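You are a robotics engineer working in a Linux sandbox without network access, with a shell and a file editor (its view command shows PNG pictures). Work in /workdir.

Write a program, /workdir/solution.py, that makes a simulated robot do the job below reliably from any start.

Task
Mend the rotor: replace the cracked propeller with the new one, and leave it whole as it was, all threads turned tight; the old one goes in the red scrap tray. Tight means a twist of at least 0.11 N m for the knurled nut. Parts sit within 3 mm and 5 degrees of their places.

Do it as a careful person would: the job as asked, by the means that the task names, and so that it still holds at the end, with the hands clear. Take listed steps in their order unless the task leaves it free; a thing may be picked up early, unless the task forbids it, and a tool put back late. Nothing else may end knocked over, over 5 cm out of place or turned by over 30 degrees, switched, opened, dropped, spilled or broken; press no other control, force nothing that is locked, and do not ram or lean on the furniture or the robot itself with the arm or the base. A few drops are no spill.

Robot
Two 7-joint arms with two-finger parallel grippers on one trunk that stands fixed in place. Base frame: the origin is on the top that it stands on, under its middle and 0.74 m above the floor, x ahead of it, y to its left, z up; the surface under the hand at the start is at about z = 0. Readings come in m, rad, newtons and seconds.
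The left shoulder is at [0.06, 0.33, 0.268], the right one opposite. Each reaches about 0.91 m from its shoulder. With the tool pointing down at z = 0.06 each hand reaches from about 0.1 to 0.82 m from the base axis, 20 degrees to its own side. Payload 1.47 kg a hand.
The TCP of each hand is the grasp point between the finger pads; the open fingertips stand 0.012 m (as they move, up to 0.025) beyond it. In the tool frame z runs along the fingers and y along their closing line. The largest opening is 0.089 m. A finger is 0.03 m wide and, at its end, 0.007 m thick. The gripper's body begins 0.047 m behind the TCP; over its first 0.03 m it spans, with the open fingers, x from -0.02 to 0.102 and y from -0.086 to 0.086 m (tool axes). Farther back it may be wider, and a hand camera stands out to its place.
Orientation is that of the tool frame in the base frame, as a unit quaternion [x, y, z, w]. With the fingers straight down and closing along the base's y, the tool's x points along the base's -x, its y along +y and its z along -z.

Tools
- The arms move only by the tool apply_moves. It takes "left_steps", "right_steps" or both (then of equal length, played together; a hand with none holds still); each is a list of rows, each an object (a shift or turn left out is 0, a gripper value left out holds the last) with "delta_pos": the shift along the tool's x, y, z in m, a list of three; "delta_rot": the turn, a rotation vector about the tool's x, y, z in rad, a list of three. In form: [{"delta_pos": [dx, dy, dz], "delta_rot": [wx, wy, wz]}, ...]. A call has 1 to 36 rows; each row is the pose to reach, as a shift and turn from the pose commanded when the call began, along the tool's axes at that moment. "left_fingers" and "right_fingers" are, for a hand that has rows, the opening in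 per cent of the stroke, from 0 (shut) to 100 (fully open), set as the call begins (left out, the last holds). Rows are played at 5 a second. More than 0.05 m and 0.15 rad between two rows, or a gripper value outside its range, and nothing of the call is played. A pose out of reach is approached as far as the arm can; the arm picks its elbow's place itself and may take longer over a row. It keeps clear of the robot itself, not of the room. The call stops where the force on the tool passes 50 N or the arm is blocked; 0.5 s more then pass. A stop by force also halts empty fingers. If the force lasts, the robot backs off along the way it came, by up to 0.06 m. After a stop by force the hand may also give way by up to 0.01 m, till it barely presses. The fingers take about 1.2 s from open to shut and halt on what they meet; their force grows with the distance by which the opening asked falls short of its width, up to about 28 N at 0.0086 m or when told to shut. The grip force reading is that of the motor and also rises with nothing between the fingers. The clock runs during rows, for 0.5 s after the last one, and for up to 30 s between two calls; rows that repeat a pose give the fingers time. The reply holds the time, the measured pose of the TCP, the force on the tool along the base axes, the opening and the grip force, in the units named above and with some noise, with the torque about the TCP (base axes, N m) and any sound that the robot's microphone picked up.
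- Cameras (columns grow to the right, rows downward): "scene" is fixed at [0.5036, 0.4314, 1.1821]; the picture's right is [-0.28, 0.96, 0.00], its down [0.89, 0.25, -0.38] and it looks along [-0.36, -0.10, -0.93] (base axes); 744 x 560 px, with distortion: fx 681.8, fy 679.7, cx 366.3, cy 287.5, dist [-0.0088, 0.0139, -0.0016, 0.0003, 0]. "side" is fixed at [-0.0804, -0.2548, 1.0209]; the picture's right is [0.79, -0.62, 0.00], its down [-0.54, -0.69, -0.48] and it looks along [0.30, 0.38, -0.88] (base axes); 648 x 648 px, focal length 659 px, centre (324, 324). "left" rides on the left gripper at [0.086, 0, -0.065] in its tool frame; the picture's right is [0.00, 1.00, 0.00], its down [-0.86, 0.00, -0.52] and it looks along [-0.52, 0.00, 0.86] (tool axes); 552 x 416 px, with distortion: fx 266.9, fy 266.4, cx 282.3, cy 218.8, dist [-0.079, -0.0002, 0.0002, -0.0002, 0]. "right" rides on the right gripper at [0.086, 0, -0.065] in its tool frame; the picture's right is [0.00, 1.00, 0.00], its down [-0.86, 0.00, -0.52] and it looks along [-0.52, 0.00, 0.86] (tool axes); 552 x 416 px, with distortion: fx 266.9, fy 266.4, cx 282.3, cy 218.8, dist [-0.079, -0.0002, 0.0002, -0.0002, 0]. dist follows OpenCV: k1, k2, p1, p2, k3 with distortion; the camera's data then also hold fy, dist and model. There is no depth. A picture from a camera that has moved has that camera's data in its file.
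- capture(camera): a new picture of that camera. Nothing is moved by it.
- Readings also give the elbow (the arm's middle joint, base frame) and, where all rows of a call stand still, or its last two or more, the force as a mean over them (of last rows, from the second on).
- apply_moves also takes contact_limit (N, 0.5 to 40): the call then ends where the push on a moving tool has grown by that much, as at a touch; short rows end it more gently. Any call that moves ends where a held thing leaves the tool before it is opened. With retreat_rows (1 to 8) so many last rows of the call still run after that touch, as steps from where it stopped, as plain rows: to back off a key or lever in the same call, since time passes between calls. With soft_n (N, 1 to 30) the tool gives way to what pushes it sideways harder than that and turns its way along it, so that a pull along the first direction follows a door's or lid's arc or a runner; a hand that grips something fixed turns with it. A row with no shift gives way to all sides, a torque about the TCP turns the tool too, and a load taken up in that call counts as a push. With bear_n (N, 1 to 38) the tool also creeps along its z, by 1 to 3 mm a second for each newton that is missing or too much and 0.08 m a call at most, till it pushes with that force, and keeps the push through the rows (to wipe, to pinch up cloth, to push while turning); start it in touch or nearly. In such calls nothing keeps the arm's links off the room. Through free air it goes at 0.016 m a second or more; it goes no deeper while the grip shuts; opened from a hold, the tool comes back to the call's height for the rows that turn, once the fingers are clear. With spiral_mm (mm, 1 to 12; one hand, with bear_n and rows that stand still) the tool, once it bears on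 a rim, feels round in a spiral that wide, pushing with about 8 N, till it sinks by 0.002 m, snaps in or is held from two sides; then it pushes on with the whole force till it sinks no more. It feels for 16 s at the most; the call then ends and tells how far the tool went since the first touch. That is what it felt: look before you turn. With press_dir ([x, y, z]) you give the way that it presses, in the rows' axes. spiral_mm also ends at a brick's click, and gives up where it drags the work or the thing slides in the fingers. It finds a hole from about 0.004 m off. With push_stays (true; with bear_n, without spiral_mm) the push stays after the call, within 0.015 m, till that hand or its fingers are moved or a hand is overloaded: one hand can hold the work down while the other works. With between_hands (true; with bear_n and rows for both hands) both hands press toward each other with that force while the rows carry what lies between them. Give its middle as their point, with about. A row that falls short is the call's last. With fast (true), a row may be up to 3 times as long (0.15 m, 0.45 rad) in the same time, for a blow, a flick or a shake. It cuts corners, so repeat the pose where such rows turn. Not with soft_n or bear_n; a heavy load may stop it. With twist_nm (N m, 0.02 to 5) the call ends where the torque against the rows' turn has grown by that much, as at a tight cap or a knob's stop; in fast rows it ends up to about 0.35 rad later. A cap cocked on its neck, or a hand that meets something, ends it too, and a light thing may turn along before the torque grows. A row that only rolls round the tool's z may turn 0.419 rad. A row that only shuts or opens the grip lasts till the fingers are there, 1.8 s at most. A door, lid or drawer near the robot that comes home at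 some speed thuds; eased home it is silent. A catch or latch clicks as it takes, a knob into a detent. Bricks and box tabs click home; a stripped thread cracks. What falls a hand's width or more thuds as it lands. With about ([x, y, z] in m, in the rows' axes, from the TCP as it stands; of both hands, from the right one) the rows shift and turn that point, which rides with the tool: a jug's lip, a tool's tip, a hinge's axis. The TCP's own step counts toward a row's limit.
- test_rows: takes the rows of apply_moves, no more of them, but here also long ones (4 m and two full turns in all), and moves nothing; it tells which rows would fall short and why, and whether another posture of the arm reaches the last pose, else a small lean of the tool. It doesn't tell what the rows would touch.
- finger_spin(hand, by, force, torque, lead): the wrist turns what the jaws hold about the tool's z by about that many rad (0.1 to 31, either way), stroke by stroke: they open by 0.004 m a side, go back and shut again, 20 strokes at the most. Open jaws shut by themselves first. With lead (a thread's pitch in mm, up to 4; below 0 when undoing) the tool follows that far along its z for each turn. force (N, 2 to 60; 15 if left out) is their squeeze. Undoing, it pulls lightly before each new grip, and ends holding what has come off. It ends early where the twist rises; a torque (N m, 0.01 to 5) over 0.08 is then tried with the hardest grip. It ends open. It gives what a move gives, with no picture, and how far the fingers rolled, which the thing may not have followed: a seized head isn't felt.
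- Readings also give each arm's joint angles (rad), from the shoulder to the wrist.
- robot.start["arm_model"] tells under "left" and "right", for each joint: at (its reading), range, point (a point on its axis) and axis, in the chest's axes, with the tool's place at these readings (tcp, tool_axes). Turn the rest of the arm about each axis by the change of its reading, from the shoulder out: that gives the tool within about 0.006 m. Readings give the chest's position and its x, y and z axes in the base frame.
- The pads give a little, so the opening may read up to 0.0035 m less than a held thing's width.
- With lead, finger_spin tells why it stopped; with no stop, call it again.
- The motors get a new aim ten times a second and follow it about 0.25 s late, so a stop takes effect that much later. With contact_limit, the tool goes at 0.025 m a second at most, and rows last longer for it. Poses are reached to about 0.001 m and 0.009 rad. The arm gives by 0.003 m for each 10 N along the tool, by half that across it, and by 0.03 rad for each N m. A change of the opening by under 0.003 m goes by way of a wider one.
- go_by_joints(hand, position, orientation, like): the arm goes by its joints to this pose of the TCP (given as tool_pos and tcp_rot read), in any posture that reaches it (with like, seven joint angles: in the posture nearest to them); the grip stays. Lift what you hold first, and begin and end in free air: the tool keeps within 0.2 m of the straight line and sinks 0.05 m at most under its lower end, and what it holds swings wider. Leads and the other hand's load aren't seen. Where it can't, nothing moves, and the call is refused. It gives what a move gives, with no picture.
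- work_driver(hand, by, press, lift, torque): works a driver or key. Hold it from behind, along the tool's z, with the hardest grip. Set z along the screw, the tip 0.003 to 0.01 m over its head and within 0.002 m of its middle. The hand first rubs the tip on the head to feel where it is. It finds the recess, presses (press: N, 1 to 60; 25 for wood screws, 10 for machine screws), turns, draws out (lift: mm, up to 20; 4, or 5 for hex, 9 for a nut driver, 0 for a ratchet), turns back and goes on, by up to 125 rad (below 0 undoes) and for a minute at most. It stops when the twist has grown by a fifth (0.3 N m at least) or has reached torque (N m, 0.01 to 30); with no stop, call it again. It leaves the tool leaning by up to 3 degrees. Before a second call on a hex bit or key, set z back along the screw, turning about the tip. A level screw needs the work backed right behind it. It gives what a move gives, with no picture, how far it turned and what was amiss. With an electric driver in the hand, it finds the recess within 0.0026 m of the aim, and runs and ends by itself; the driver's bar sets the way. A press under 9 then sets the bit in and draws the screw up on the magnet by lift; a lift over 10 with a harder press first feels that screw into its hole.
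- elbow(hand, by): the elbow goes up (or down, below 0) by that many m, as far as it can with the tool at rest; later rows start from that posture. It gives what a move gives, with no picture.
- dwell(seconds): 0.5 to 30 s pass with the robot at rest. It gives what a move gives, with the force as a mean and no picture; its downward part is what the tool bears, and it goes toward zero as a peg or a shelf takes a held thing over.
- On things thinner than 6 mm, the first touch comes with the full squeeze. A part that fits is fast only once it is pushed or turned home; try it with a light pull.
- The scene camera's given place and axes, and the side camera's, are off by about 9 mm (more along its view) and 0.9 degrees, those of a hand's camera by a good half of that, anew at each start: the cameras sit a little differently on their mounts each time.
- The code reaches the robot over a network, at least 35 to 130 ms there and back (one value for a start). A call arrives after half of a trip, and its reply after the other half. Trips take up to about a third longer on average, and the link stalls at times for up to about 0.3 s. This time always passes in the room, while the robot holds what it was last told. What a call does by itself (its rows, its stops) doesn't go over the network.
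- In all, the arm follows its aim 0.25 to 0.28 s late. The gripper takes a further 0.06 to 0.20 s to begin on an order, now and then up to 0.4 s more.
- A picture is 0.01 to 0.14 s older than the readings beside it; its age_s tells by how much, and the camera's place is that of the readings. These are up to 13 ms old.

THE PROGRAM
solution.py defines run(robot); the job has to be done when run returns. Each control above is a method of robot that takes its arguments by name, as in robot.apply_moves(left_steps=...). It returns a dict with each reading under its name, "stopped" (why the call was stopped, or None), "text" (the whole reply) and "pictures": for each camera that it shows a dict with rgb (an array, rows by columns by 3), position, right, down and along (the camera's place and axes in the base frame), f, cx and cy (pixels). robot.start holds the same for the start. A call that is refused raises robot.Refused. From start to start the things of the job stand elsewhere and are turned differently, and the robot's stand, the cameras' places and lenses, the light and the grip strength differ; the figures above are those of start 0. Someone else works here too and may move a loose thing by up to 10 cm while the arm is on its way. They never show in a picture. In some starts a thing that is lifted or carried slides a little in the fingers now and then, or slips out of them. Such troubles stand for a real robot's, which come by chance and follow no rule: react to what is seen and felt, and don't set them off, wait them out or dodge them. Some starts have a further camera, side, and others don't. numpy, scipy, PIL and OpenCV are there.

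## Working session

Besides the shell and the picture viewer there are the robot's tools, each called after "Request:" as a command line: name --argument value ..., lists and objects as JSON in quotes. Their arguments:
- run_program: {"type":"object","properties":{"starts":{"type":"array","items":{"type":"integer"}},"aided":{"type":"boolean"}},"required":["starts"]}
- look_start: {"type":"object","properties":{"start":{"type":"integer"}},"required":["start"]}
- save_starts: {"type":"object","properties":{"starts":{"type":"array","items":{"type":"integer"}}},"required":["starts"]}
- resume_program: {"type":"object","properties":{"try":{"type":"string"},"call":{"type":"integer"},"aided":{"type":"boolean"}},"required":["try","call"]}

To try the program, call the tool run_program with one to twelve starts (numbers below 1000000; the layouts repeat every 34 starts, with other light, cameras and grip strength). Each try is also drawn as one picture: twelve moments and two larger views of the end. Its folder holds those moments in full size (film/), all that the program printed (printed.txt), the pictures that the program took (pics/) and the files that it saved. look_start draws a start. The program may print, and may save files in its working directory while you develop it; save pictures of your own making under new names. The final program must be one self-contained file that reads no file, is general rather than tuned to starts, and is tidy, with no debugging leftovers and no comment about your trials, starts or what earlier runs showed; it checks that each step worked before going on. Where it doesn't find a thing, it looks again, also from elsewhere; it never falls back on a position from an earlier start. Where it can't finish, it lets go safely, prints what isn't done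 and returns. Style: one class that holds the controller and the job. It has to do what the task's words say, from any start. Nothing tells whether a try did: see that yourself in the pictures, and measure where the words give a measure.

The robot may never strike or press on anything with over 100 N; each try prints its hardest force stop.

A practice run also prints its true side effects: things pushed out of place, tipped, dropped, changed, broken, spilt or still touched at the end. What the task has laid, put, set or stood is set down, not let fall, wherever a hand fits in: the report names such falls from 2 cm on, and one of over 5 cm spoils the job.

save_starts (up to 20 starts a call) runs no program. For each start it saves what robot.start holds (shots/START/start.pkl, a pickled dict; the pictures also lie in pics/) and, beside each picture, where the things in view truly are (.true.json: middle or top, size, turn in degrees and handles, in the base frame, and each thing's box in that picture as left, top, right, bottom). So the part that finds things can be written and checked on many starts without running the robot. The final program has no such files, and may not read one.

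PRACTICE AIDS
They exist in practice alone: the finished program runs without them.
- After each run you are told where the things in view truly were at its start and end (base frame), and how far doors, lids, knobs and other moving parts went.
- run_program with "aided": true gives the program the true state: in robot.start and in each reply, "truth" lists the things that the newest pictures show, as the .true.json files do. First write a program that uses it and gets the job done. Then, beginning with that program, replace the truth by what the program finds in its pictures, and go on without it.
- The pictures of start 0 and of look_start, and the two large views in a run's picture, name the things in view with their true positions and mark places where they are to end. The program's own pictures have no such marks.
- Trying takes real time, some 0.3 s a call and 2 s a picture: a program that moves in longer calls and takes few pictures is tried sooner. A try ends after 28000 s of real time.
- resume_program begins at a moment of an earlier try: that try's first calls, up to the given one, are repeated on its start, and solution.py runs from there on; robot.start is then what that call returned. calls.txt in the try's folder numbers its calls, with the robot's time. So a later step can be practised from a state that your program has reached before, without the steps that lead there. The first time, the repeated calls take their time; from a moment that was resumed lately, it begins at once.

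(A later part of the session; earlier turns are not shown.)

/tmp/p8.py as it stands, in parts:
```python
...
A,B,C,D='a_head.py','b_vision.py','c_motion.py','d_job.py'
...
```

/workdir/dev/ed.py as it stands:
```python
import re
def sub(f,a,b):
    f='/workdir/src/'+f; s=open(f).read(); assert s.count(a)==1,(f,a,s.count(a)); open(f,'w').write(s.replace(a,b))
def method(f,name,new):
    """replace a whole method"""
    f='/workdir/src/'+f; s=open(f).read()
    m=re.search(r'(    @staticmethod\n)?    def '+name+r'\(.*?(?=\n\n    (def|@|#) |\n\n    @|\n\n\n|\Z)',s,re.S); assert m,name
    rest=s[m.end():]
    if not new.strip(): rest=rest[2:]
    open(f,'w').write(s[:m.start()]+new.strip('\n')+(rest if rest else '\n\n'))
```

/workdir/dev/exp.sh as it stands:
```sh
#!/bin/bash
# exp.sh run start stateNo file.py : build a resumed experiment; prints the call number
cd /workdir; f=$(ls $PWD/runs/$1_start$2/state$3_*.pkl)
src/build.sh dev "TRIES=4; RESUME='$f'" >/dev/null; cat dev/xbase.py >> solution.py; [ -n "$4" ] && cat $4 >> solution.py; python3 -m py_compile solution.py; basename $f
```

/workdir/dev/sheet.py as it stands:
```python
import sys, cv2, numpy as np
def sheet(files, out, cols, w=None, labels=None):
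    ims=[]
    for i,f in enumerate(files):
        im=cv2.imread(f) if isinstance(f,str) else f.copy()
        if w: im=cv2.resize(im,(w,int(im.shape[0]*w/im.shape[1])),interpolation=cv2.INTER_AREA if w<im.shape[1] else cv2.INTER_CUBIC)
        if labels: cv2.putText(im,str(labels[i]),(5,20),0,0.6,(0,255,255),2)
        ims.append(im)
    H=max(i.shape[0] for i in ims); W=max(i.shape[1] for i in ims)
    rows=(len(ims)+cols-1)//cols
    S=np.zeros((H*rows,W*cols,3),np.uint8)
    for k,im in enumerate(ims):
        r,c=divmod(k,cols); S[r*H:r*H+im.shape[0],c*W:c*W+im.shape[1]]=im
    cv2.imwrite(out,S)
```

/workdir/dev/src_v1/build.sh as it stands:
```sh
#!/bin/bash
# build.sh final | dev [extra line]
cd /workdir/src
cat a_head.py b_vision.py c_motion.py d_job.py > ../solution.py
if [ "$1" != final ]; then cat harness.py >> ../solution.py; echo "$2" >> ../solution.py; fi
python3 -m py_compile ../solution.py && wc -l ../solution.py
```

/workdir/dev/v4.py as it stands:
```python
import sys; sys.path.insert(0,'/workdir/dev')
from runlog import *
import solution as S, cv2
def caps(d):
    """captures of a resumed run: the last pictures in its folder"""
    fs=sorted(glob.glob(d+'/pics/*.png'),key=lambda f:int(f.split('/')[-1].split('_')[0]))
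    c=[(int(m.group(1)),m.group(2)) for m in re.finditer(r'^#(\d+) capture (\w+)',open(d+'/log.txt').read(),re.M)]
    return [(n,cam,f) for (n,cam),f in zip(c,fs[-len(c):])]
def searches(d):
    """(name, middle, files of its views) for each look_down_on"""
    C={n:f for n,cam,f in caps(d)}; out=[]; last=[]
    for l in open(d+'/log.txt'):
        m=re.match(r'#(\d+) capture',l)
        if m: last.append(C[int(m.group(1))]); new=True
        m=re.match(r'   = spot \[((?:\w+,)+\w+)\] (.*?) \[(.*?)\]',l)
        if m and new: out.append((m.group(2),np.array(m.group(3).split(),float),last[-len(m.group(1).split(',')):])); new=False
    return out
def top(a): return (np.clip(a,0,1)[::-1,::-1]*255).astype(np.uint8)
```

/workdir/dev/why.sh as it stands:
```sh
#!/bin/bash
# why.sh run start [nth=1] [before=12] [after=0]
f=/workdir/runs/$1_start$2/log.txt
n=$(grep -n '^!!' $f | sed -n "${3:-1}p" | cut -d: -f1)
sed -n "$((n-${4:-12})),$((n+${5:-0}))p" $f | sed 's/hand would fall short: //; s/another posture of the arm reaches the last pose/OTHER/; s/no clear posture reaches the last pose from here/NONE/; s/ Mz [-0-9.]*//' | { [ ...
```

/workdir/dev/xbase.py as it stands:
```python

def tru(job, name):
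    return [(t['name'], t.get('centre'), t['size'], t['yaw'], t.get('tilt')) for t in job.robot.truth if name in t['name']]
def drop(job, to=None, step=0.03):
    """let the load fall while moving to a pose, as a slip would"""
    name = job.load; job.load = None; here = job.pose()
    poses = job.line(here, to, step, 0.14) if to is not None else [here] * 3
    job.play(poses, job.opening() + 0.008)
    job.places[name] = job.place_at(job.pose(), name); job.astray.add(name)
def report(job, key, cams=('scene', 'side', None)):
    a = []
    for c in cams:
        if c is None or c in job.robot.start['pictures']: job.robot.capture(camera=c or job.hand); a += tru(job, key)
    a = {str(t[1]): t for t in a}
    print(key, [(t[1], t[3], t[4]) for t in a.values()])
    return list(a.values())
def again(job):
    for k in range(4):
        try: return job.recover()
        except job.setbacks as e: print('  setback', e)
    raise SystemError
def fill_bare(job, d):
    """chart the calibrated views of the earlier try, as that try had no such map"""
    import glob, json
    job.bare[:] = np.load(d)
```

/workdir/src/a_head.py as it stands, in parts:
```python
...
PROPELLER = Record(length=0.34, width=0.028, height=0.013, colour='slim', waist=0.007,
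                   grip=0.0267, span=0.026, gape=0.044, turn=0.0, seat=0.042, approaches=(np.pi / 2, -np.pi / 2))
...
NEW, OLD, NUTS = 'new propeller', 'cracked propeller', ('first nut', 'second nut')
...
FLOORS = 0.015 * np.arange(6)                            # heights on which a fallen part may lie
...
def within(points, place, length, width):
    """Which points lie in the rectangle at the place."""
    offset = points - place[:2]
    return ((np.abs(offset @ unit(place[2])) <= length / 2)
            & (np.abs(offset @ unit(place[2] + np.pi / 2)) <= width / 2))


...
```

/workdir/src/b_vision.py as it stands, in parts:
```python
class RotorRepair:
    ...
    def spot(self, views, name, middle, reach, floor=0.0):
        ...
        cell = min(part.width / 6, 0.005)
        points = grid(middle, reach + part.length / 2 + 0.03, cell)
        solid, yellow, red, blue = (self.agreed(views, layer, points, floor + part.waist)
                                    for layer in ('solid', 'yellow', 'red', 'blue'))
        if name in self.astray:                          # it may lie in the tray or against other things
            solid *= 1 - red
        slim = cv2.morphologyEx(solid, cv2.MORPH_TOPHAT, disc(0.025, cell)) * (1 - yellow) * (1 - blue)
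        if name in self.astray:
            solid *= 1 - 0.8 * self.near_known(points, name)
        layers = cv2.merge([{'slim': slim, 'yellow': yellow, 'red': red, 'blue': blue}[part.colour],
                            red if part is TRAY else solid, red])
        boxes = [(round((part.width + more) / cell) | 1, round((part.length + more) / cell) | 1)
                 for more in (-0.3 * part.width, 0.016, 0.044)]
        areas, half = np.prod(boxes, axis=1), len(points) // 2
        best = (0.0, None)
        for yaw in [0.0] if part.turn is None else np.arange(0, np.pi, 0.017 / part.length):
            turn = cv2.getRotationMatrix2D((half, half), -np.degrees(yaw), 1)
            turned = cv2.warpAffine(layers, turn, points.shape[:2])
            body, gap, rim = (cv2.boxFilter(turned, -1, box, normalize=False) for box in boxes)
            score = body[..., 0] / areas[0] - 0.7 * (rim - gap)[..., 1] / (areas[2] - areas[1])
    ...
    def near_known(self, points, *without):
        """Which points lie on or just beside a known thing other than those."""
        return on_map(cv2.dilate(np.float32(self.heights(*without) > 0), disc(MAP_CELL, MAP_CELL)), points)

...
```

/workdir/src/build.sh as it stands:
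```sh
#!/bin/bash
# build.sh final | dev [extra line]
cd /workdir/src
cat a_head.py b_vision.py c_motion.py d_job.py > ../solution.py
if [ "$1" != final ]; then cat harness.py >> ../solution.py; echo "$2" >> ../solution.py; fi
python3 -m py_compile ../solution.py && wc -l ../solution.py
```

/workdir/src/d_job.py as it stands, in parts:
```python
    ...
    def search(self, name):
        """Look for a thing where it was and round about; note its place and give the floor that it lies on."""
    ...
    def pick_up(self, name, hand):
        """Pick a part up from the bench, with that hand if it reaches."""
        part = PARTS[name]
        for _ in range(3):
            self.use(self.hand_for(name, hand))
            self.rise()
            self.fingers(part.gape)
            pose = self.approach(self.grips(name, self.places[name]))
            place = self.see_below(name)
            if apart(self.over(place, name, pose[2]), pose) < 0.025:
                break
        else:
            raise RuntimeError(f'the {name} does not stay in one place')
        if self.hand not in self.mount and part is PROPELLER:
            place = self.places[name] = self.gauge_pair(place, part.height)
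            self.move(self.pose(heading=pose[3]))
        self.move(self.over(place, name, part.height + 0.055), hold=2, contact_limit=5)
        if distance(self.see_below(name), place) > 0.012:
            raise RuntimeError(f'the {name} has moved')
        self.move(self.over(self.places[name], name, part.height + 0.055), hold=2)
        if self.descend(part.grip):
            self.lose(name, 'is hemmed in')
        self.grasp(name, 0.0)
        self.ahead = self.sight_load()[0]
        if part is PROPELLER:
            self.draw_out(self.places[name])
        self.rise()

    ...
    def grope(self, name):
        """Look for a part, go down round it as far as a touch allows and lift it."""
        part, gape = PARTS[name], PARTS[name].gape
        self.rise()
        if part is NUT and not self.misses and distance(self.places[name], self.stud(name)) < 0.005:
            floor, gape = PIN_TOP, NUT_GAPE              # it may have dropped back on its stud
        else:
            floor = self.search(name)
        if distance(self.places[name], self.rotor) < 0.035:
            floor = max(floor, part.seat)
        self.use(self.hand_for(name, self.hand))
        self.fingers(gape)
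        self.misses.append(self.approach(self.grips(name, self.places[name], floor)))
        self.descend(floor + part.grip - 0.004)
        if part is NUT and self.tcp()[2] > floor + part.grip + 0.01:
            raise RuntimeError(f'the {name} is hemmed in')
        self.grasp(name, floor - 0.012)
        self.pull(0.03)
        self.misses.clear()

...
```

Request:
run_program --starts '[16,24,29,41,0,6,12,14,19,32,33,49]' --aided true

```text
start 16: the program ran to its end; ended at 1138 s after 686 calls; force stops 0; side effects: rotor old was dropped, not set down; picture: runs/052_start16/film.png
truly, at the start (base frame, m): new propeller middle [0.284, -0.175, 0.007], turned 132.0 degrees; spinner middle [0.245, 0.3, 0.091], turned -90.0 degrees; cracked propeller middle [0.245, 0.3, 0.049], turned -90.0 degrees; red scrap tray top [0.173, 0.722, 0.004], turned -85.0 degrees; rotor leaflet middle [0.526, 0.28, 0.133], turned -89.0 degrees
truly, at the end (base frame, m): new propeller middle [0.284, -0.175, 0.007], turned 132.0 degrees; clamp plate middle [0.461, -0.041, 0.004], turned -75.0 degrees; knurled nut middle [0.382, 0.0, 0.01], turned -108.0 degrees; knurled nut middle [0.302, -0.039, 0.01], turned -91.0 degrees; spinner middle [0.342, 0.16, 0.028], turned -155.0 degrees; cracked propeller middle [0.226, 0.175, 0.01], turned -49.0 degrees; red scrap tray top [0.173, 0.722, 0.004], turned -85.0 degrees; scrap tray middle [0.173, 0.722, 0.015], turned -85.0 degrees; rotor leaflet middle [0.526, 0.28, 0.133], turned -89.0 degrees
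Trying again: the cracked propeller slipped out of the fingers.
Trying again: the cracked propeller is not in sight.
Trying again: the cracked propeller is not in sight.
Trying again: the cracked propeller is not in sight.
Trying again: the cracked propeller is not in sight.
Stopped: the cracked propeller is not in sight. Not done: take off the cracked propeller; scrap the cracked propeller; fit the new propeller; fit the plate; screw on the first nut; screw on the second nut; tighten the first nut; tighten the second nut; fit the spinner.
calls 686 sim 1138 real 1805 cpu 95

start 24: the program ran to its end; ended at 1086 s after 605 calls; force stops 0; side effects: none; picture: runs/052_start24/film.png
truly, at the start (base frame, m): new propeller middle [0.186, 0.016, 0.007], turned -49.0 degrees; spinner middle [0.245, 0.3, 0.091], turned -90.0 degrees; cracked propeller middle [0.245, 0.3, 0.049], turned -90.0 degrees; red scrap tray top [0.221, 0.693, 0.004], turned -108.0 degrees; rotor leaflet middle [0.532, 0.386, 0.133], turned -88.0 degrees; scrap tray middle [0.221, 0.693, 0.015], turned -108.0 degrees
truly, at the end (base frame, m): new propeller middle [0.245, 0.3, 0.049], turned 90.0 degrees; spinner middle [0.245, 0.3, 0.091], turned -94.0 degrees; cracked propeller middle [0.224, 0.692, 0.011], turned -108.0 degrees; red scrap tray top [0.221, 0.693, 0.004], turned -108.0 degrees; rotor leaflet middle [0.532, 0.386, 0.133], turned -88.0 degrees; scrap tray middle [0.221, 0.693, 0.015], turned -108.0 degrees
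Trying again: the spinner slipped out of the fingers.
The rotor is mended and the cracked propeller lies in the scrap tray.
calls 605 sim 1086 real 1684 cpu 54

start 29: the program ran to its end; ended at 712 s after 413 calls; force stops 0; side effects: none; picture: runs/052_start29/film.png
truly, at the start (base frame, m): new propeller middle [0.347, 0.176, 0.007], turned -86.0 degrees; spinner middle [0.245, 0.3, 0.091], turned -90.0 degrees; cracked propeller middle [0.245, 0.3, 0.049], turned -90.0 degrees; red scrap tray top [0.186, 0.706, 0.004], turned -86.0 degrees; rotor leaflet middle [0.546, 0.316, 0.133], turned -100.0 degrees
truly, at the end (base frame, m): new propeller middle [0.347, 0.176, 0.007], turned -86.0 degrees; clamp plate middle [0.583, -0.001, 0.004], turned 75.0 degrees; knurled nut middle [0.28, 0.08, 0.01], turned -141.0 degrees; knurled nut middle [0.181, 0.16, 0.01], turned -109.0 degrees; spinner middle [0.46, 0.0, 0.028], turned -95.0 degrees; cracked propeller middle [0.21, 0.023, 0.007], turned -46.0 degrees; red scrap tray top [0.186, 0.706, 0.004], turned -86.0 degrees; notepad middle [0.64, -0.27, 0.004], turned -96.0 degrees
Trying again: too few clear views to check the hand camera by.
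Trying again: the cracked propeller does not show where it was.
Trying again: the cracked propeller is not between the fingers.
Trying again: the cracked propeller is not between the fingers.
Trying again: the cracked propeller is not between the fingers.
Stopped: the cracked propeller is not between the fingers. Not done: scrap the cracked propeller; fit the new propeller; fit the plate; screw on the first nut; screw on the second nut; tighten the first nut; tighten the second nut; fit the spinner.
calls 413 sim 712 real 1199 cpu 52

start 41: the program ran to its end; ended at 1020 s after 553 calls; force stops 0; side effects: none; picture: runs/052_start41/film.png
truly, at the start (base frame, m): new propeller middle [0.13, -0.583, 0.007], turned 78.0 degrees; clamp plate middle [0.195, -0.15, 0.059], turned -90.0 degrees; spinner middle [0.195, -0.15, 0.091], turned -90.0 degrees; cracked propeller middle [0.195, -0.15, 0.049], turned -90.0 degrees; red scrap tray top [0.217, 0.252, 0.004], turned -99.0 degrees; rotor leaflet middle [0.506, -0.175, 0.133], turned -98.0 degrees; notepad middle [0.59, -0.72, 0.004], turned -96.0 degrees
truly, at the end (base frame, m): new propeller middle [0.195, -0.15, 0.049], turned 90.0 degrees; spinner middle [0.195, -0.15, 0.091], turned -92.0 degrees; cracked propeller middle [0.21, 0.253, 0.011], turned -99.0 degrees; red scrap tray top [0.217, 0.252, 0.004], turned -99.0 degrees; rotor leaflet middle [0.506, -0.175, 0.133], turned -98.0 degrees
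Trying again: the plate has moved.
The rotor is mended and the cracked propeller lies in the scrap tray.
calls 553 sim 1020 real 1773 cpu 48

start 0: the program ran to its end; ended at 1272 s after 694 calls; force stops 0; side effects: none; picture: runs/052_start0/film.png
truly, at the start (base frame, m): new propeller middle [0.201, -0.092, 0.007], turned 48.0 degrees; spinner middle [0.195, 0.25, 0.091], turned -90.0 degrees; cracked propeller middle [0.195, 0.25, 0.049], turned -90.0 degrees; red scrap tray top [0.154, 0.679, 0.004], turned -88.0 degrees; rotor leaflet middle [0.468, 0.302, 0.133], turned -70.0 degrees
truly, at the end (base frame, m): new propeller middle [0.195, 0.25, 0.049], turned 90.0 degrees; clamp plate middle [0.195, 0.25, 0.059], turned -90.0 degrees; knurled nut middle [0.195, 0.272, 0.073], turned 37.0 degrees; knurled nut middle [0.195, 0.228, 0.073], turned 37.0 degrees; spinner middle [0.195, 0.25, 0.091], turned -90.0 degrees; cracked propeller middle [0.161, 0.678, 0.011], turned -88.0 degrees; red scrap tray top [0.154, 0.679, 0.004], turned -88.0 degrees; rotor leaflet middle [0.468, 0.302, 0.133], turned -70.0 degrees
Trying again: the new propeller slipped out of the fingers.
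Trying again: the new propeller is not between the fingers.
The rotor is mended and the cracked propeller lies in the scrap tray.
calls 694 sim 1272 real 1948 cpu 60

start 6: the program ran to its end; ended at 1136 s after 633 calls; force stops 0; side effects: none; picture: runs/052_start6/film.png
truly, at the start (base frame, m): new propeller middle [0.202, -0.089, 0.007], turned -111.0 degrees; spinner middle [0.245, 0.3, 0.091], turned -90.0 degrees; cracked propeller middle [0.245, 0.3, 0.049], turned -90.0 degrees; red scrap tray top [0.168, 0.695, 0.004], turned -92.0 degrees; rotor leaflet middle [0.487, 0.366, 0.133], turned -78.0 degrees; scrap tray middle [0.168, 0.695, 0.015], turned -92.0 degrees
truly, at the end (base frame, m): new propeller middle [0.245, 0.3, 0.049], turned -90.0 degrees; clamp plate middle [0.245, 0.3, 0.059], turned 90.0 degrees; knurled nut middle [0.245, 0.322, 0.073], turned -21.0 degrees; knurled nut middle [0.245, 0.278, 0.073], turned -21.0 degrees; spinner middle [0.245, 0.3, 0.091], turned -91.0 degrees; cracked propeller middle [0.172, 0.695, 0.011], turned -92.0 degrees; red scrap tray top [0.168, 0.695, 0.004], turned -92.0 degrees; rotor leaflet middle [0.487, 0.366, 0.133], turned -78.0 degrees; scrap tray middle [0.168, 0.695, 0.015], turned -92.0 degrees
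Trying again: too few clear views to check the hand camera by.
The rotor is mended and the cracked propeller lies in the scrap tray.
calls 633 sim 1136 real 1860 cpu 55

start 12: the program ran to its end; ended at 1133 s after 602 calls; force stops 0; side effects: none; picture: runs/052_start12/film.png
truly, at the start (base frame, m): new propeller middle [0.266, -0.057, 0.007], turned 60.0 degrees; spinner middle [0.245, 0.2, 0.091], turned -90.0 degrees; cracked propeller middle [0.245, 0.2, 0.049], turned -90.0 degrees; red scrap tray top [0.178, 0.613, 0.004], turned -111.0 degrees; rotor leaflet middle [0.515, 0.229, 0.133], turned -80.0 degrees; scrap tray middle [0.178, 0.613, 0.015], turned -111.0 degrees
truly, at the end (base frame, m): new propeller middle [0.245, 0.2, 0.049], turned 90.0 degrees; clamp plate middle [0.245, 0.2, 0.059], turned -90.0 degrees; knurled nut middle [0.245, 0.222, 0.073], turned -21.0 degrees; knurled nut middle [0.245, 0.178, 0.073], turned -24.0 degrees; spinner middle [0.245, 0.2, 0.091], turned -90.0 degrees; cracked propeller middle [0.183, 0.611, 0.011], turned -111.0 degrees; red scrap tray top [0.178, 0.613, 0.004], turned -111.0 degrees; rotor leaflet middle [0.515, 0.229, 0.133], turned -80.0 degrees
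The rotor is mended and the cracked propeller lies in the scrap tray.
calls 602 sim 1133 real 1755 cpu 53

start 14: the program ran to its end; ended at 1045 s after 576 calls; force stops 0; side effects: none; picture: runs/052_start14/film.png
truly, at the start (base frame, m): new propeller middle [0.339, -0.09, 0.007], turned 79.0 degrees; spinner middle [0.245, 0.25, 0.091], turned -90.0 degrees; cracked propeller middle [0.245, 0.25, 0.049], turned -90.0 degrees; red scrap tray top [0.159, 0.664, 0.004], turned -79.0 degrees; rotor leaflet middle [0.572, 0.224, 0.133], turned -102.0 degrees
truly, at the end (base frame, m): new propeller middle [0.245, 0.25, 0.049], turned 90.0 degrees; spinner middle [0.245, 0.25, 0.091], turned -90.0 degrees; cracked propeller middle [0.162, 0.665, 0.011], turned 101.0 degrees; red scrap tray top [0.159, 0.664, 0.004], turned -79.0 degrees; rotor leaflet middle [0.572, 0.224, 0.133], turned -102.0 degrees
The rotor is mended and the cracked propeller lies in the scrap tray.
calls 576 sim 1045 real 1685 cpu 51

start 19: the program ran to its end; ended at 1051 s after 565 calls; force stops 0; side effects: none; picture: runs/052_start19/film.png
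truly, at the start (base frame, m): new propeller middle [0.251, 0.155, 0.007], turned -32.0 degrees; clamp plate middle [0.245, 0.3, 0.059], turned -90.0 degrees; spinner middle [0.245, 0.3, 0.091], turned -90.0 degrees; cracked propeller middle [0.245, 0.3, 0.049], turned -90.0 degrees; red scrap tray top [0.261, 0.738, 0.004], turned -71.0 degrees; rotor leaflet middle [0.57, 0.397, 0.133], turned -87.0 degrees; scrap tray middle [0.261, 0.738, 0.015], turned -71.0 degrees
truly, at the end (base frame, m): new propeller middle [0.245, 0.3, 0.049], turned 90.0 degrees; clamp plate middle [0.245, 0.3, 0.059], turned 90.0 degrees; spinner middle [0.245, 0.3, 0.091], turned -91.0 degrees; cracked propeller middle [0.264, 0.741, 0.011], turned 110.0 degrees; red scrap tray top [0.261, 0.738, 0.004], turned -71.0 degrees; rotor leaflet middle [0.57, 0.397, 0.133], turned -87.0 degrees; scrap tray middle [0.261, 0.738, 0.015], turned -71.0 degrees
The rotor is mended and the cracked propeller lies in the scrap tray.
calls 565 sim 1051 real 1710 cpu 50

start 32: the program ran to its end; ended at 1119 s after 605 calls; force stops 0; side effects: none; picture: runs/052_start32/film.png
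truly, at the start (base frame, m): new propeller middle [0.148, 0.012, 0.007], turned -73.0 degrees; spinner middle [0.245, 0.3, 0.091], turned -90.0 degrees; cracked propeller middle [0.245, 0.3, 0.049], turned -90.0 degrees; red scrap tray top [0.283, 0.73, 0.004], turned -100.0 degrees; rotor leaflet middle [0.538, 0.317, 0.133], turned -105.0 degrees
truly, at the end (base frame, m): new propeller middle [0.245, 0.3, 0.049], turned 90.0 degrees; clamp plate middle [0.245, 0.3, 0.059], turned -89.0 degrees; knurled nut middle [0.245, 0.322, 0.073], turned -20.0 degrees; knurled nut middle [0.245, 0.278, 0.073], turned -21.0 degrees; spinner middle [0.245, 0.3, 0.091], turned -91.0 degrees; cracked propeller middle [0.288, 0.73, 0.011], turned 80.0 degrees; red scrap tray top [0.283, 0.73, 0.004], turned -100.0 degrees; rotor leaflet middle [0.538, 0.317, 0.133], turned -105.0 degrees; scrap tray middle [0.283, 0.73, 0.015], turned -100.0 degrees
The rotor is mended and the cracked propeller lies in the scrap tray.
calls 605 sim 1119 real 1768 cpu 54

start 33: the program ran to its end; ended at 1153 s after 600 calls; force stops 0; side effects: none; picture: runs/052_start33/film.png
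truly, at the start (base frame, m): new propeller middle [0.294, 0.077, 0.007], turned -90.0 degrees; spinner middle [0.195, 0.25, 0.091], turned -90.0 degrees; cracked propeller middle [0.195, 0.25, 0.049], turned -90.0 degrees; red scrap tray top [0.235, 0.648, 0.004], turned -88.0 degrees; rotor leaflet middle [0.48, 0.385, 0.133], turned -106.0 degrees; scrap tray middle [0.235, 0.648, 0.015], turned -88.0 degrees
truly, at the end (base frame, m): new propeller middle [0.195, 0.25, 0.049], turned -90.0 degrees; spinner middle [0.195, 0.25, 0.091], turned -96.0 degrees; cracked propeller middle [0.241, 0.648, 0.011], turned -88.0 degrees; red scrap tray top [0.235, 0.648, 0.004], turned -88.0 degrees; rotor leaflet middle [0.48, 0.385, 0.133], turned -106.0 degrees
The rotor is mended and the cracked propeller lies in the scrap tray.
calls 600 sim 1153 real 1762 cpu 50

start 49: the program ran to its end; ended at 1193 s after 698 calls; force stops 0; side effects: none; picture: runs/052_start49/film.png
truly, at the start (base frame, m): new propeller middle [0.262, -0.096, 0.007], turned -173.0 degrees; clamp plate middle [0.195, 0.3, 0.059], turned -90.0 degrees; spinner middle [0.195, 0.3, 0.091], turned -90.0 degrees; cracked propeller middle [0.195, 0.3, 0.049], turned -90.0 degrees; red scrap tray top [0.252, 0.675, 0.004], turned -84.0 degrees; rotor leaflet middle [0.527, 0.294, 0.133], turned -102.0 degrees; scrap tray middle [0.252, 0.675, 0.015], turned -84.0 degrees
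truly, at the end (base frame, m): new propeller middle [0.195, 0.3, 0.049], turned -90.0 degrees; knurled nut middle [0.195, 0.278, 0.073], turned 37.0 degrees; spinner middle [0.195, 0.3, 0.091], turned -90.0 degrees; cracked propeller middle [0.257, 0.676, 0.011], turned 96.0 degrees; red scrap tray top [0.252, 0.675, 0.004], turned -84.0 degrees; rotor leaflet middle [0.527, 0.294, 0.133], turned -102.0 degrees; scrap tray middle [0.252, 0.675, 0.015], turned -84.0 degrees
Trying again: too few clear views to check the hand camera by.
The rotor is mended and the cracked propeller lies in the scrap tray.
calls 698 sim 1193 real 1797 cpu 60
```

```bash
cd /workdir; for s in 29 6 49; do echo == $s; W=170 dev/why.sh 052 $s 1 26 0 | grep -v '^#.* t=.*[RL] n=[0-9]*  ' ; done
```

```text
== 29
#278 capture left
   = hole_pair left [0.1607 0.0592 2.3461] 0.0130 0.0200 -> [[0.1744 0.0463] [0.143  0.0785]]
   = measure left cracked propeller [0.1607 0.0592 2.3461] -> [0.1587 0.0624 2.3436]
#281 capture left
   = hole_pair left [0.1587 0.0624 2.3436] 0.0130 0.0200 -> [[0.178  0.0464] [0.1459 0.079 ]]
#284 capture left
   = hole_pair left [0.1587 0.0624 2.3436] 0.0130 0.0200 -> [[0.1716 0.0435] [0.1397 0.0762]]
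#287 capture left
   T cracked propeller [0.21, 0.025, 0.007] -47.0 0;
   = hole_pair left [0.1587 0.0624 2.3436] 0.0130 0.0200 -> None
#290 capture left
   = hole_pair left [0.1587 0.0624 2.3436] 0.0130 0.0200 -> None
#293 capture left
   = hole_pair left [0.1587 0.0624 2.3436] 0.0130 0.0200 -> [[0.1913 0.0397] [0.1606 0.0656]]
!! calibrate: RuntimeError too few clear views to check the hand camera by
== 6
#282 capture left
   = hole_pair left [0.3599 0.038  1.5591] 0.0130 0.0200 -> [[0.3491 0.0139] [0.3505 0.0581]]
   = measure left cracked propeller [0.3599 0.038  1.5591] -> [0.3498 0.036  1.5392]
#285 capture left
   = hole_pair left [0.3498 0.036  1.5392] 0.0130 0.0200 -> [[0.3518 0.0225] [0.3522 0.0667]]
#288 capture left
   = hole_pair left [0.3498 0.036  1.5392] 0.0130 0.0200 -> [[0.3521 0.0097] [0.3529 0.054 ]]
#291 capture left
   T cracked propeller [0.29, -0.027, 0.007] -91.0 0;
   = hole_pair left [0.3498 0.036  1.5392] 0.0130 0.0200 -> None
#294 capture left
   = hole_pair left [0.3498 0.036  1.5392] 0.0130 0.0200 -> None
#297 capture left
   = hole_pair left [0.3498 0.036  1.5392] 0.0130 0.0200 -> None
!! calibrate: RuntimeError too few clear views to check the hand camera by
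== 49
#327 capture left
   = hole_pair left [0.2173 0.0596 2.8722] 0.0130 0.0200 -> [[0.2369 0.0553] [0.1971 0.0663]]
   = measure left cracked propeller [0.2173 0.0596 2.8722] -> [0.217  0.0608 2.873 ]
#330 capture left
   = hole_pair left [0.217  0.0608 2.873 ] 0.0130 0.0200 -> [[0.2375 0.0539] [0.1995 0.0643]]
#333 capture left
   = hole_pair left [0.217  0.0608 2.873 ] 0.0130 0.0200 -> [[0.2376 0.0562] [0.1999 0.067 ]]
#336 capture left
   T cracked propeller [0.16, 0.128, 0.007] -12.0 0;
   = hole_pair left [0.217  0.0608 2.873 ] 0.0130 0.0200 -> None
#339 capture left
   = hole_pair left [0.217  0.0608 2.873 ] 0.0130 0.0200 -> None
#342 capture left
   = hole_pair left [0.217  0.0608 2.873 ] 0.0130 0.0200 -> None
!! calibrate: RuntimeError too few clear views to check the hand camera by
```

```bash
cd /workdir; W=260 dev/why.sh 052 16 1 5 0;  W=200 dev/why.sh 052 16 2 400 0 | grep '= spot\|  T ' | tail -32 | cut -c1-150 | awk 'NR<12'
```

```text
#247 t=478 R n=3  [0.2437, 0.3006, 0.167] psi 90.0 F [-0.3, 0.0, -0.1] op 0.0259
>> park ['left', 'right']
   = free_places cracked propeller ['left', 'right'] -> [[0.16   0.08   6.0221],[0.24   0.06   0.0007],[0.18   0.12   5.4985],[0.28   0.08   6.0221],[0.2    0.08   6.0221]]
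>> set_down [[0.16   0.08   0.0267 2.8805],[ 0.16    0.08    0.0267 -0.2611],[0.24   0.06   0.0267 0.0007],[0.24   0.06   0.0267 3.1423],[0.18   0.12   0.0267 2.3569],[ 0.18    0.12    0.0267 -0.7847]]
#249 t=482 R n=6  [0.26, 0.1381, 0.1705] psi 127.9 F [0.2, -1.1, -0.2] op 0.0 ['row 6: the held thing left the tool; c=m']
!! set_down: RuntimeError the cracked propeller slipped out of the fingerssed: invalid option -- '3'
Usage: sed [OPTION]... {script-only-if-no-other-script} [input-file]...

  -n, --quiet, --silent
                 suppress automatic printing of pattern space
      --debug
                 annotate program execution
  -e script, --expression=script
                 add the script to the commands to be executed
  -f script-file, --file=script-file
                 add the contents of script-file to the commands to be executed
  --follow-symlinks
                 follow symlinks when processing in place
  -i[SUFFIX], --in-place[=SUFFIX]
                 edit files in place (makes backup if SUFFIX supplied)
  -l N, --line-length=N
                 specify the desired line-wrap length for the 'l' command
  --posix
                 disable all GNU extensions.
  -E, -r, --regexp-extended
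                 use extended regular expressions in the script
                 (for portability use POSIX -E).
  -s, --separate
                 consider files as separate rather than as a single,
                 continuous long stream.
      --sandbox
                 operate in sandbox mode (disable e/r/w commands).
  -u, --unbuffered
                 load minimal amounts of data from the input files and flush
                 the output buffers more often
  -z, --null-data
                 separate lines by NUL characters
      --help     display this help and exit
      --version  output version information and exit

If no -e, --expression, -f, or --file option is given, then the first
non-option argument is taken as the sed script to interpret.  All
remaining arguments are names of input files; if no input files are
specified, then the standard input is read.

GNU sed home page: <https://www.gnu.org/software/sed/>.
General help using GNU software: <https://www.gnu.org/gethelp/>.
```

```bash
cd /workdir; W=190 dev/why.sh 052 29 2 10 0; W=190 dev/why.sh 052 29 3 28 0 | grep -v '^#.* t=.*[RL] n=[0-9]*  \|capture'; echo; grep '= spot\|T .*crack' runs/052_start16/log.txt | sed -n '/\[right,right/,$p' | head -14 | cut -c1-150; python3 - <<'EOF'
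import sys; sys.path.insert(0,'/workdir/dev')
from v4 import *
from sheet import sheet
ims=[]
d='/workdir/runs/052_start29'; C={n:f for n,c,f in caps(d)}; last=None; out=[]
for l in open(d+'/log.txt'):
    m=re.match(r'#(\d+) capture',l)
    if m: last=int(m.group(1))
    if l.startswith('!!'): out.append(last)
ims=[cv2.imread(C[out[1]])]+[cv2.imread(f) for f in searches(d)[-1][2][:2]]
s=[x for x in searches('/workdir/runs/052_start16') if len(x[2])>1][0]
ims+=[cv2.imread(f) for f in s[2][:3]]
sheet(ims,'/tmp/a.png',3,w=552)
EOF
```

```text
#294 t=522 L n=3  [0.1604, 0.0607, 0.1699] psi 11.6 F [-0.3, 0.6, 0.0] op 0.0437
#295 t=524 L n=5 {'f': 49.44} [0.1602, 0.0608, 0.1697] psi 11.6 F [0.3, -0.5, -0.7] op 0.0437
#298 t=527 L n=4  [0.1594, 0.0621, 0.1698] psi -16.8 F [0.5, -0.1, -0.3] op 0.0437
#299 t=529 L n=6  [0.1589, 0.0623, 0.1695] psi -45.6 F [-0.5, -0.1, -0.3] op 0.0437
#300 capture left
   = hole_pair left [0.1587 0.0624 2.3436] 0.0130 0.0200 -> None
   = measure left cracked propeller [0.1587 0.0624 2.3436] -> None
   = spot [left] cracked propeller [0.1587 0.0624 2.3436] 0.1300 -> [0.5652,[0.1391 0.1021 2.35  ]]
!! pick_up: RuntimeError the cracked propeller does not show where it was
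>> retrieve cracked propeller
>> grope cracked propeller
#301 t=532 L n=5 {'f': 100.0} [0.1588, 0.0623, 0.1695] psi -45.6 F [0.2, -0.5, 0.0] op 0.0887
   = spot [left,left,left,left] cracked propeller [0.1587 0.0624] 0.2500 0.0000 -> [0.6168,[0.208  0.0258 2.35  ]]
   = spot [left,left,left,left] cracked propeller [0.1587 0.0624] 0.2500 0.0150 -> [0.7080,[0.2113 0.0225 2.35  ]]
   = spot [left,left,left,left] cracked propeller [0.1587 0.0624] 0.2500 0.0300 -> [0.5390,[0.2112 0.0159 2.35  ]]
   = search cracked propeller -> 0.0150
#318 t=555 L n=5 {'f': 49.44} [0.1991, -0.0447, 0.3203] psi 65.1 F [-0.3, 0.4, 0.2] op 0.0439
#323 t=567 L n=5 {'cl': 5} [0.2139, 0.0219, 0.0398] psi -45.2 F [-1.1, 0.4, 0.5] op 0.0439
#324 t=568 L n=3 {'cl': 4} [0.2127, 0.0215, 0.0371] psi -45.2 F [0.7, 0.0, -0.2] op 0.0439
>> grasp cracked propeller 0.0030
#325 t=570 L n=5 {'f': 0.0} [0.2126, 0.0216, 0.0372] psi -45.2 F [-0.5, 0.9, 0.0] op 0.0001
#326 t=572 L n=5 {'f': 49.44} [0.2128, 0.0214, 0.0371] psi -45.2 F [0.2, -0.1, 0.7] op 0.0442
!! grasp: RuntimeError the cracked propeller is not between the fingers
Traceback (most recent call last):
  File "<stdin>", line 11, in <module>
IndexError: list index out of range
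```

View /tmp/a.png

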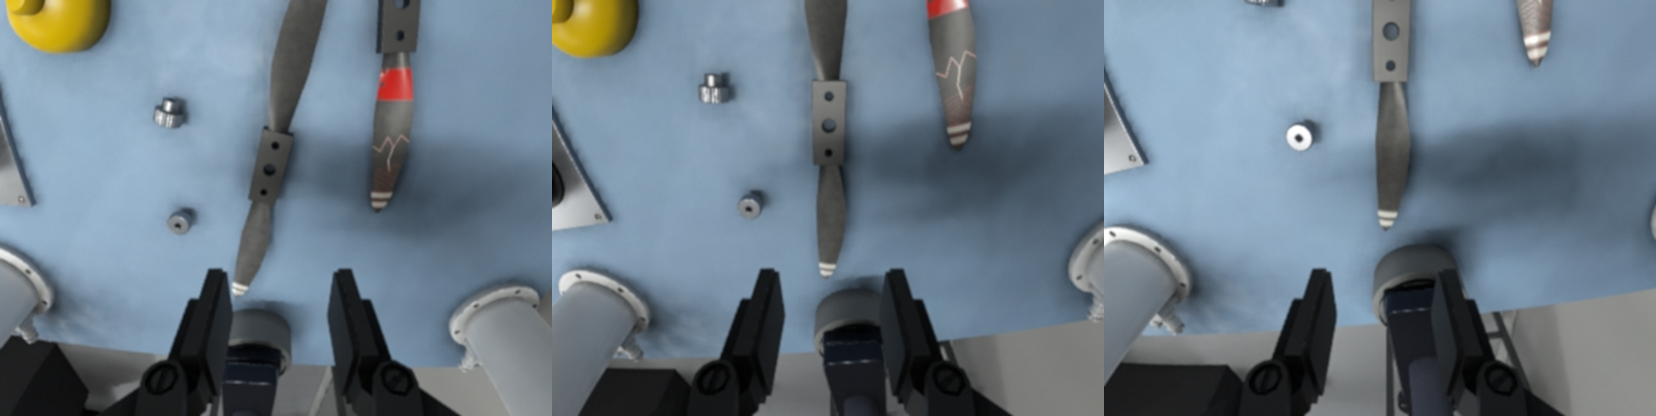

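```bash
cd /workdir; sed -n '/^!! set_down/,$p' runs/052_start16/log.txt | grep 'T .*crack\|= spot' | head -3 | cut -c1-250; python3 - <<'EOF'
import sys; sys.path.insert(0,'/workdir/dev')
from v4 import *
from sheet import sheet
d='/workdir/runs/052_start16'; C=[(n,f) for n,c,f in caps(d) if n>249][:4]; print([n for n,f in C])
sheet([cv2.imread(f) for n,f in C],'/tmp/a.png',2,w=552)
EOF
```

```text
   T cracked propeller [0.226, 0.175, 0.01] -49.0 177;
[256, 259, 262, 265]
```

View /tmp/a.png

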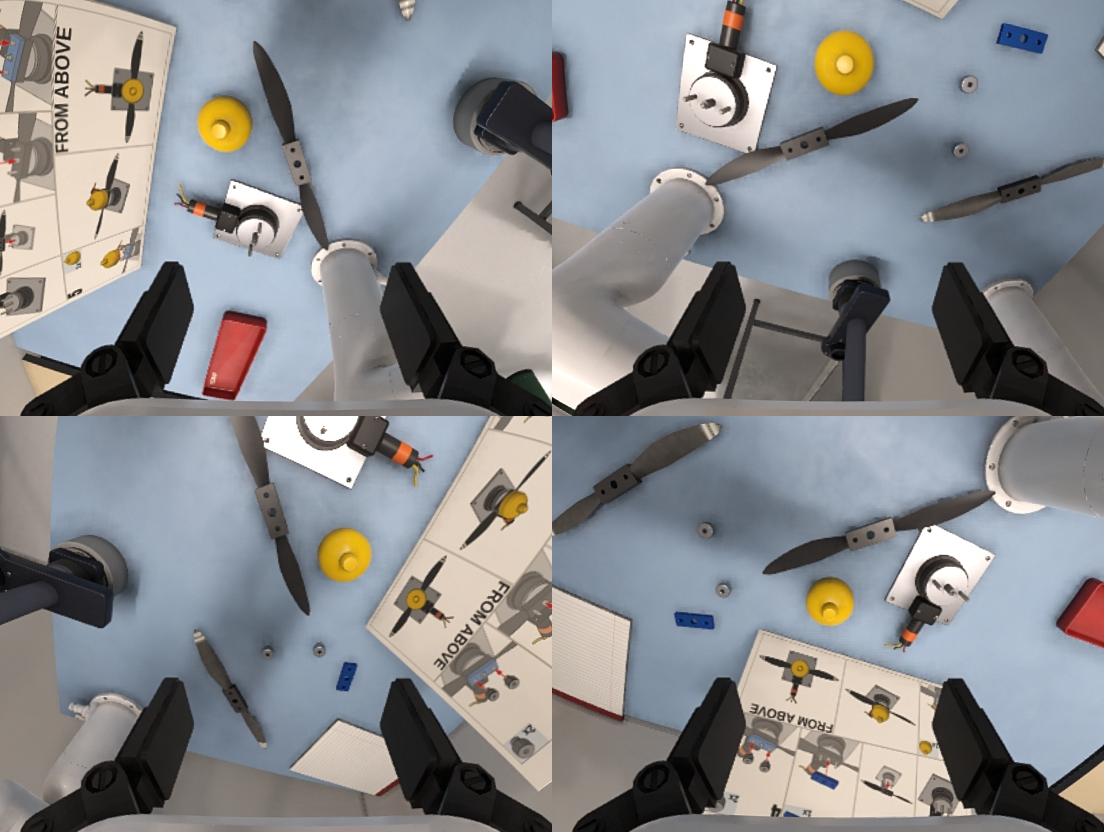

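```bash
cd /workdir; cat > /tmp/e.py <<'EOF'
import sys; sys.path.insert(0,'/workdir/dev')
from ed import *
sub('b_vision.py',"""            solid *= 1 - 0.8 * self.near_known(points, name)
""","""            solid *= 1 - 0.8 * self.near_known(points, name)
        for other in ({OLD, NEW} & set(self.places)) - self.mounted - {name}:
            slim[within(points, self.places[other], PROPELLER.length, 0.06)] = 0
""")
sub('b_vision.py',"""            if part is PROPELLER:
                score *= (body[..., 2] > 0.05 * areas[0]) == (name == OLD)
""","""            if name == NEW:                              # the cracked one has red bands
                score *= body[..., 2] < 0.05 * areas[0]
""")
sub('d_job.py',"""            floor = self.search(name)
""","""            floor = max(self.search(name) - FLOORS[1], 0.0)
""")
EOF
python3 /tmp/e.py; dev/exp.sh 052 16 08; grep -n '^#2[4-5][0-9]' runs/052_start16/log.txt | cut -c1-120 | head -12; ls runs/052_start16/state* runs/052_start29/state*|tail -12|xargs -n1 basename|xargs
```

```text
state08_236.pkl
290:#240 t=461 R n=5  [0.2822, 0.1323, 0.1687] psi 71.0 F [-0.3, 0.5, 0.3] Mz 0.04 op 0.0439  q 0.92 0.21 0.22 1.96 E 0.
291:#241 t=463 R n=7  [0.2435, 0.3003, 0.1723] psi 89.9 F [0.3, 0.0, 0.2] Mz -0.03 op 0.0439  q 1.13 0.73 0.25 1.17 E 0.
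292:#242 t=468 R n=4 {'cl': 5} [0.2444, 0.3011, 0.0729] psi 89.9 F [-0.1, -0.5, -0.5] Mz 0.05 op 0.0439  q 1.13 0.83 0.2
293:#243 t=469 R n=3 {'cl': 4} [0.245, 0.3003, 0.0684] psi 89.9 F [0.1, 1.2, 0.5] Mz 0.0 op 0.0439  q 1.12 0.83 0.24 1.3
295:#244 t=471 R n=5 {'f': 0.0} [0.245, 0.3006, 0.0687] psi 89.9 F [-0.6, 0.8, -0.6] Mz -0.02 op 0.0259  q 1.13 0.83 0.2
296:#245 t=477 R n=25 {'cl': 25} [0.2446, 0.3004, 0.1041] psi 89.9 F [-0.6, -0.5, -0.1] Mz -0.06 op 0.0259  q 1.12 0.79 
297:#247 t=478 R n=3  [0.2437, 0.3006, 0.167] psi 90.0 F [-0.3, 0.0, -0.1] Mz -0.02 op 0.0259  q 1.12 0.73 0.26 1.19 E 0
301:#249 t=482 R n=6  [0.26, 0.1381, 0.1705] psi 127.9 F [0.2, -1.1, -0.2] Mz 0.01 op 0.0 ['row 6: the held thing left t
306:#250 t=484 R n=5 {'f': 100.0} [0.2599, 0.1379, 0.1703] psi 127.9 F [-0.2, -0.4, 0.0] Mz 0.0 op 0.0885  q 0.79 0.20 0
307:#252 t=486 R n=4  [0.2581, 0.1373, 0.2445] psi 97.4 F [0.0, -0.4, -0.4] Mz -0.01 op 0.0885  q 0.82 0.12 0.37 1.85 E 
308:#253 t=487 R n=6  [0.2585, 0.1386, 0.3201] psi 67.0 F [-0.6, 1.5, 0.3] Mz 0.0 op 0.0885  q 0.84 0.10 0.35 1.66 E 0.1
309:#255 t=492 R n=19  [0.26, 0.1378, 0.3198] psi -67.8 F [0.4, -0.2, 1.1] Mz 0.0 op 0.0885  q 0.92 0.11 0.27 1.66 E 0.1
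state06_152.pkl state07_216.pkl state08_236.pkl state01_23.pkl state02_47.pkl state03_47.pkl state04_66.pkl state05_86.pkl state06_152.pkl state07_216.pkl state08_236.pkl state09_258.pkl
```

```bash
cd /workdir; echo "STOP_AFTER=10" > /tmp/s.py; dev/exp.sh 052 16 08 /tmp/s.py
```

```text
state08_236.pkl
```

Request:
resume_program --try "052_start16" --call 236 --aided true

```text
start 16: the program ran to its end; ended at 847 s after 233 calls; force stops 0; side effects: rotor old was dropped, not set down; picture: runs/053_start16/film.png
truly, at the start (base frame, m): new propeller middle [0.284, -0.175, 0.007], turned 132.0 degrees; spinner middle [0.245, 0.3, 0.091], turned -90.0 degrees; cracked propeller middle [0.245, 0.3, 0.049], turned -90.0 degrees; red scrap tray top [0.173, 0.722, 0.004], turned -85.0 degrees; rotor leaflet middle [0.526, 0.28, 0.133], turned -89.0 degrees
truly, at the end (base frame, m): new propeller middle [0.284, -0.175, 0.007], turned 132.0 degrees; clamp plate middle [0.461, -0.041, 0.004], turned -75.0 degrees; knurled nut middle [0.382, 0.0, 0.01], turned -108.0 degrees; knurled nut middle [0.302, -0.039, 0.01], turned -91.0 degrees; spinner middle [0.342, 0.16, 0.028], turned -155.0 degrees; cracked propeller middle [0.2, 0.719, 0.011], turned 93.0 degrees; red scrap tray top [0.175, 0.724, 0.004], turned -86.0 degrees; scrap tray middle [0.175, 0.724, 0.015], turned -86.0 degrees; notepad middle [0.64, -0.27, 0.004], turned -96.0 degrees
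Trying again: the cracked propeller slipped out of the fingers.
Trying again: the cracked propeller slipped out of the fingers.
Trying again: the cracked propeller is not between the fingers.
Trying again: the cracked propeller is not between the fingers.
Stopped: the cracked propeller is not between the fingers. Not done: scrap the cracked propeller; fit the new propeller; fit the plate; screw on the first nut; screw on the second nut; tighten the first nut; tighten the second nut; fit the spinner.
calls 469 sim 847 real 311 cpu 30
```

```bash
cd /workdir; W=230 dev/why.sh 053 16 2 22 0 | grep -v '^#.* t=.*[RL] n=[0-9]*  '; echo ....; W=230 dev/why.sh 053 16 3 16 0 | grep -v '^#.* t=.*[RL] n=[0-9]*  '; grep '  T .*crack' runs/053_start16/log.txt | grep -o 'cracked[^;]*'; python3 - <<'EOF'
import sys; sys.path.insert(0,'/workdir/dev')
from v4 import *
from sheet import sheet
d='/workdir/runs/053_start16'; s=searches(d)[-1]
sheet([cv2.imread(f) for f in s[2]],'/tmp/a.png',2,w=552)
EOF
```

```text
#326 t=609 L n=3 {'cl': 4} [0.1653, 0.0793, 0.0277] psi -16.0 F [-0.3, 0.2, 0.3] op 0.0442
>> grasp cracked propeller 0.0000
#327 t=611 L n=5 {'f': 0.0} [0.1653, 0.0793, 0.0278] psi -16.0 F [-0.7, -0.1, 0.4] op 0.026
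#328 capture left
   = hole_pair left [ 0.165   0.0801 -0.2819] 0.0131 0.0200 -> [[0.1435 0.0859] [0.186  0.0733]]
   = measure left cracked propeller [ 0.165   0.0801 -0.2819] 0.0001 -> [ 0.1648  0.0796 -0.2876]
   = sight_load -> [-0.0016  0.0001]
>> draw_out [0.1651 0.0801 2.8594]
#338 capture left
   T cracked propeller [0.172, 0.689, 0.15] -173.0 180;
   = measure left tray [0.168  0.6884 1.7   ] -> [0.1791 0.7192 1.6542]
!! scrap: RuntimeError the cracked propeller slipped out of the fingers
....
   = spot [left,left,left,left] cracked propeller [0.4273 0.7128] 0.2500 0.0000 -> [0.6933,[0.1929 0.7176 1.65  ]]
   = spot [left,left,left,left] cracked propeller [0.4273 0.7128] 0.2500 0.0150 -> [0.6700,[0.2068 0.7187 1.65  ]]
   = spot [left,left,left,left] cracked propeller [0.4273 0.7128] 0.2500 0.0300 -> [0.6073,[0.2172 0.7055 1.65  ]]
   = spot [left,left,left,left] cracked propeller [0.4273 0.7128] 0.2500 0.0450 -> [0.5479,[0.2247 0.7295 1.65  ]]
   = spot [left,left,left,left] cracked propeller [0.4273 0.7128] 0.2500 0.0600 -> [0.4820,[0.2347 0.7209 1.65  ]]
   = spot [left,left,left,left] cracked propeller [0.4273 0.7128] 0.2500 0.0750 -> [0.4127,[0.2448 0.7123 1.65  ]]
   = search cracked propeller -> 0.0000
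#374 t=683 L n=5 {'f': 49.44} [0.4277, 0.7121, 0.3197] psi -88.5 F [-0.4, -0.7, -0.1] op 0.044
#379 t=694 L n=5 {'cl': 5} [0.1925, 0.7188, 0.0532] psi -85.5 F [-1.2, 1.0, 1.3] op 0.044 ['row 5 (left hand): touch']
>> grasp cracked propeller -0.0120
#380 t=696 L n=5 {'f': 0.0} [0.1927, 0.7186, 0.0533] psi -85.5 F [-0.4, -0.3, 0.2] op 0.0001
#381 t=699 L n=5 {'f': 49.44} [0.1927, 0.7186, 0.0533] psi -85.7 F [-0.5, 0.1, 0.2] op 0.0433
!! grasp: RuntimeError the cracked propeller is not between the fingers
cracked propeller [0.241, 0.186, 0.01] -44.0 177
cracked propeller [0.164, 0.08, 0.007] -16.0 180
cracked propeller [0.172, 0.689, 0.15] -173.0 180
cracked propeller [0.198, 0.717, 0.011] 94.0 0
cracked propeller [0.198, 0.718, 0.011] 94.0 0
```

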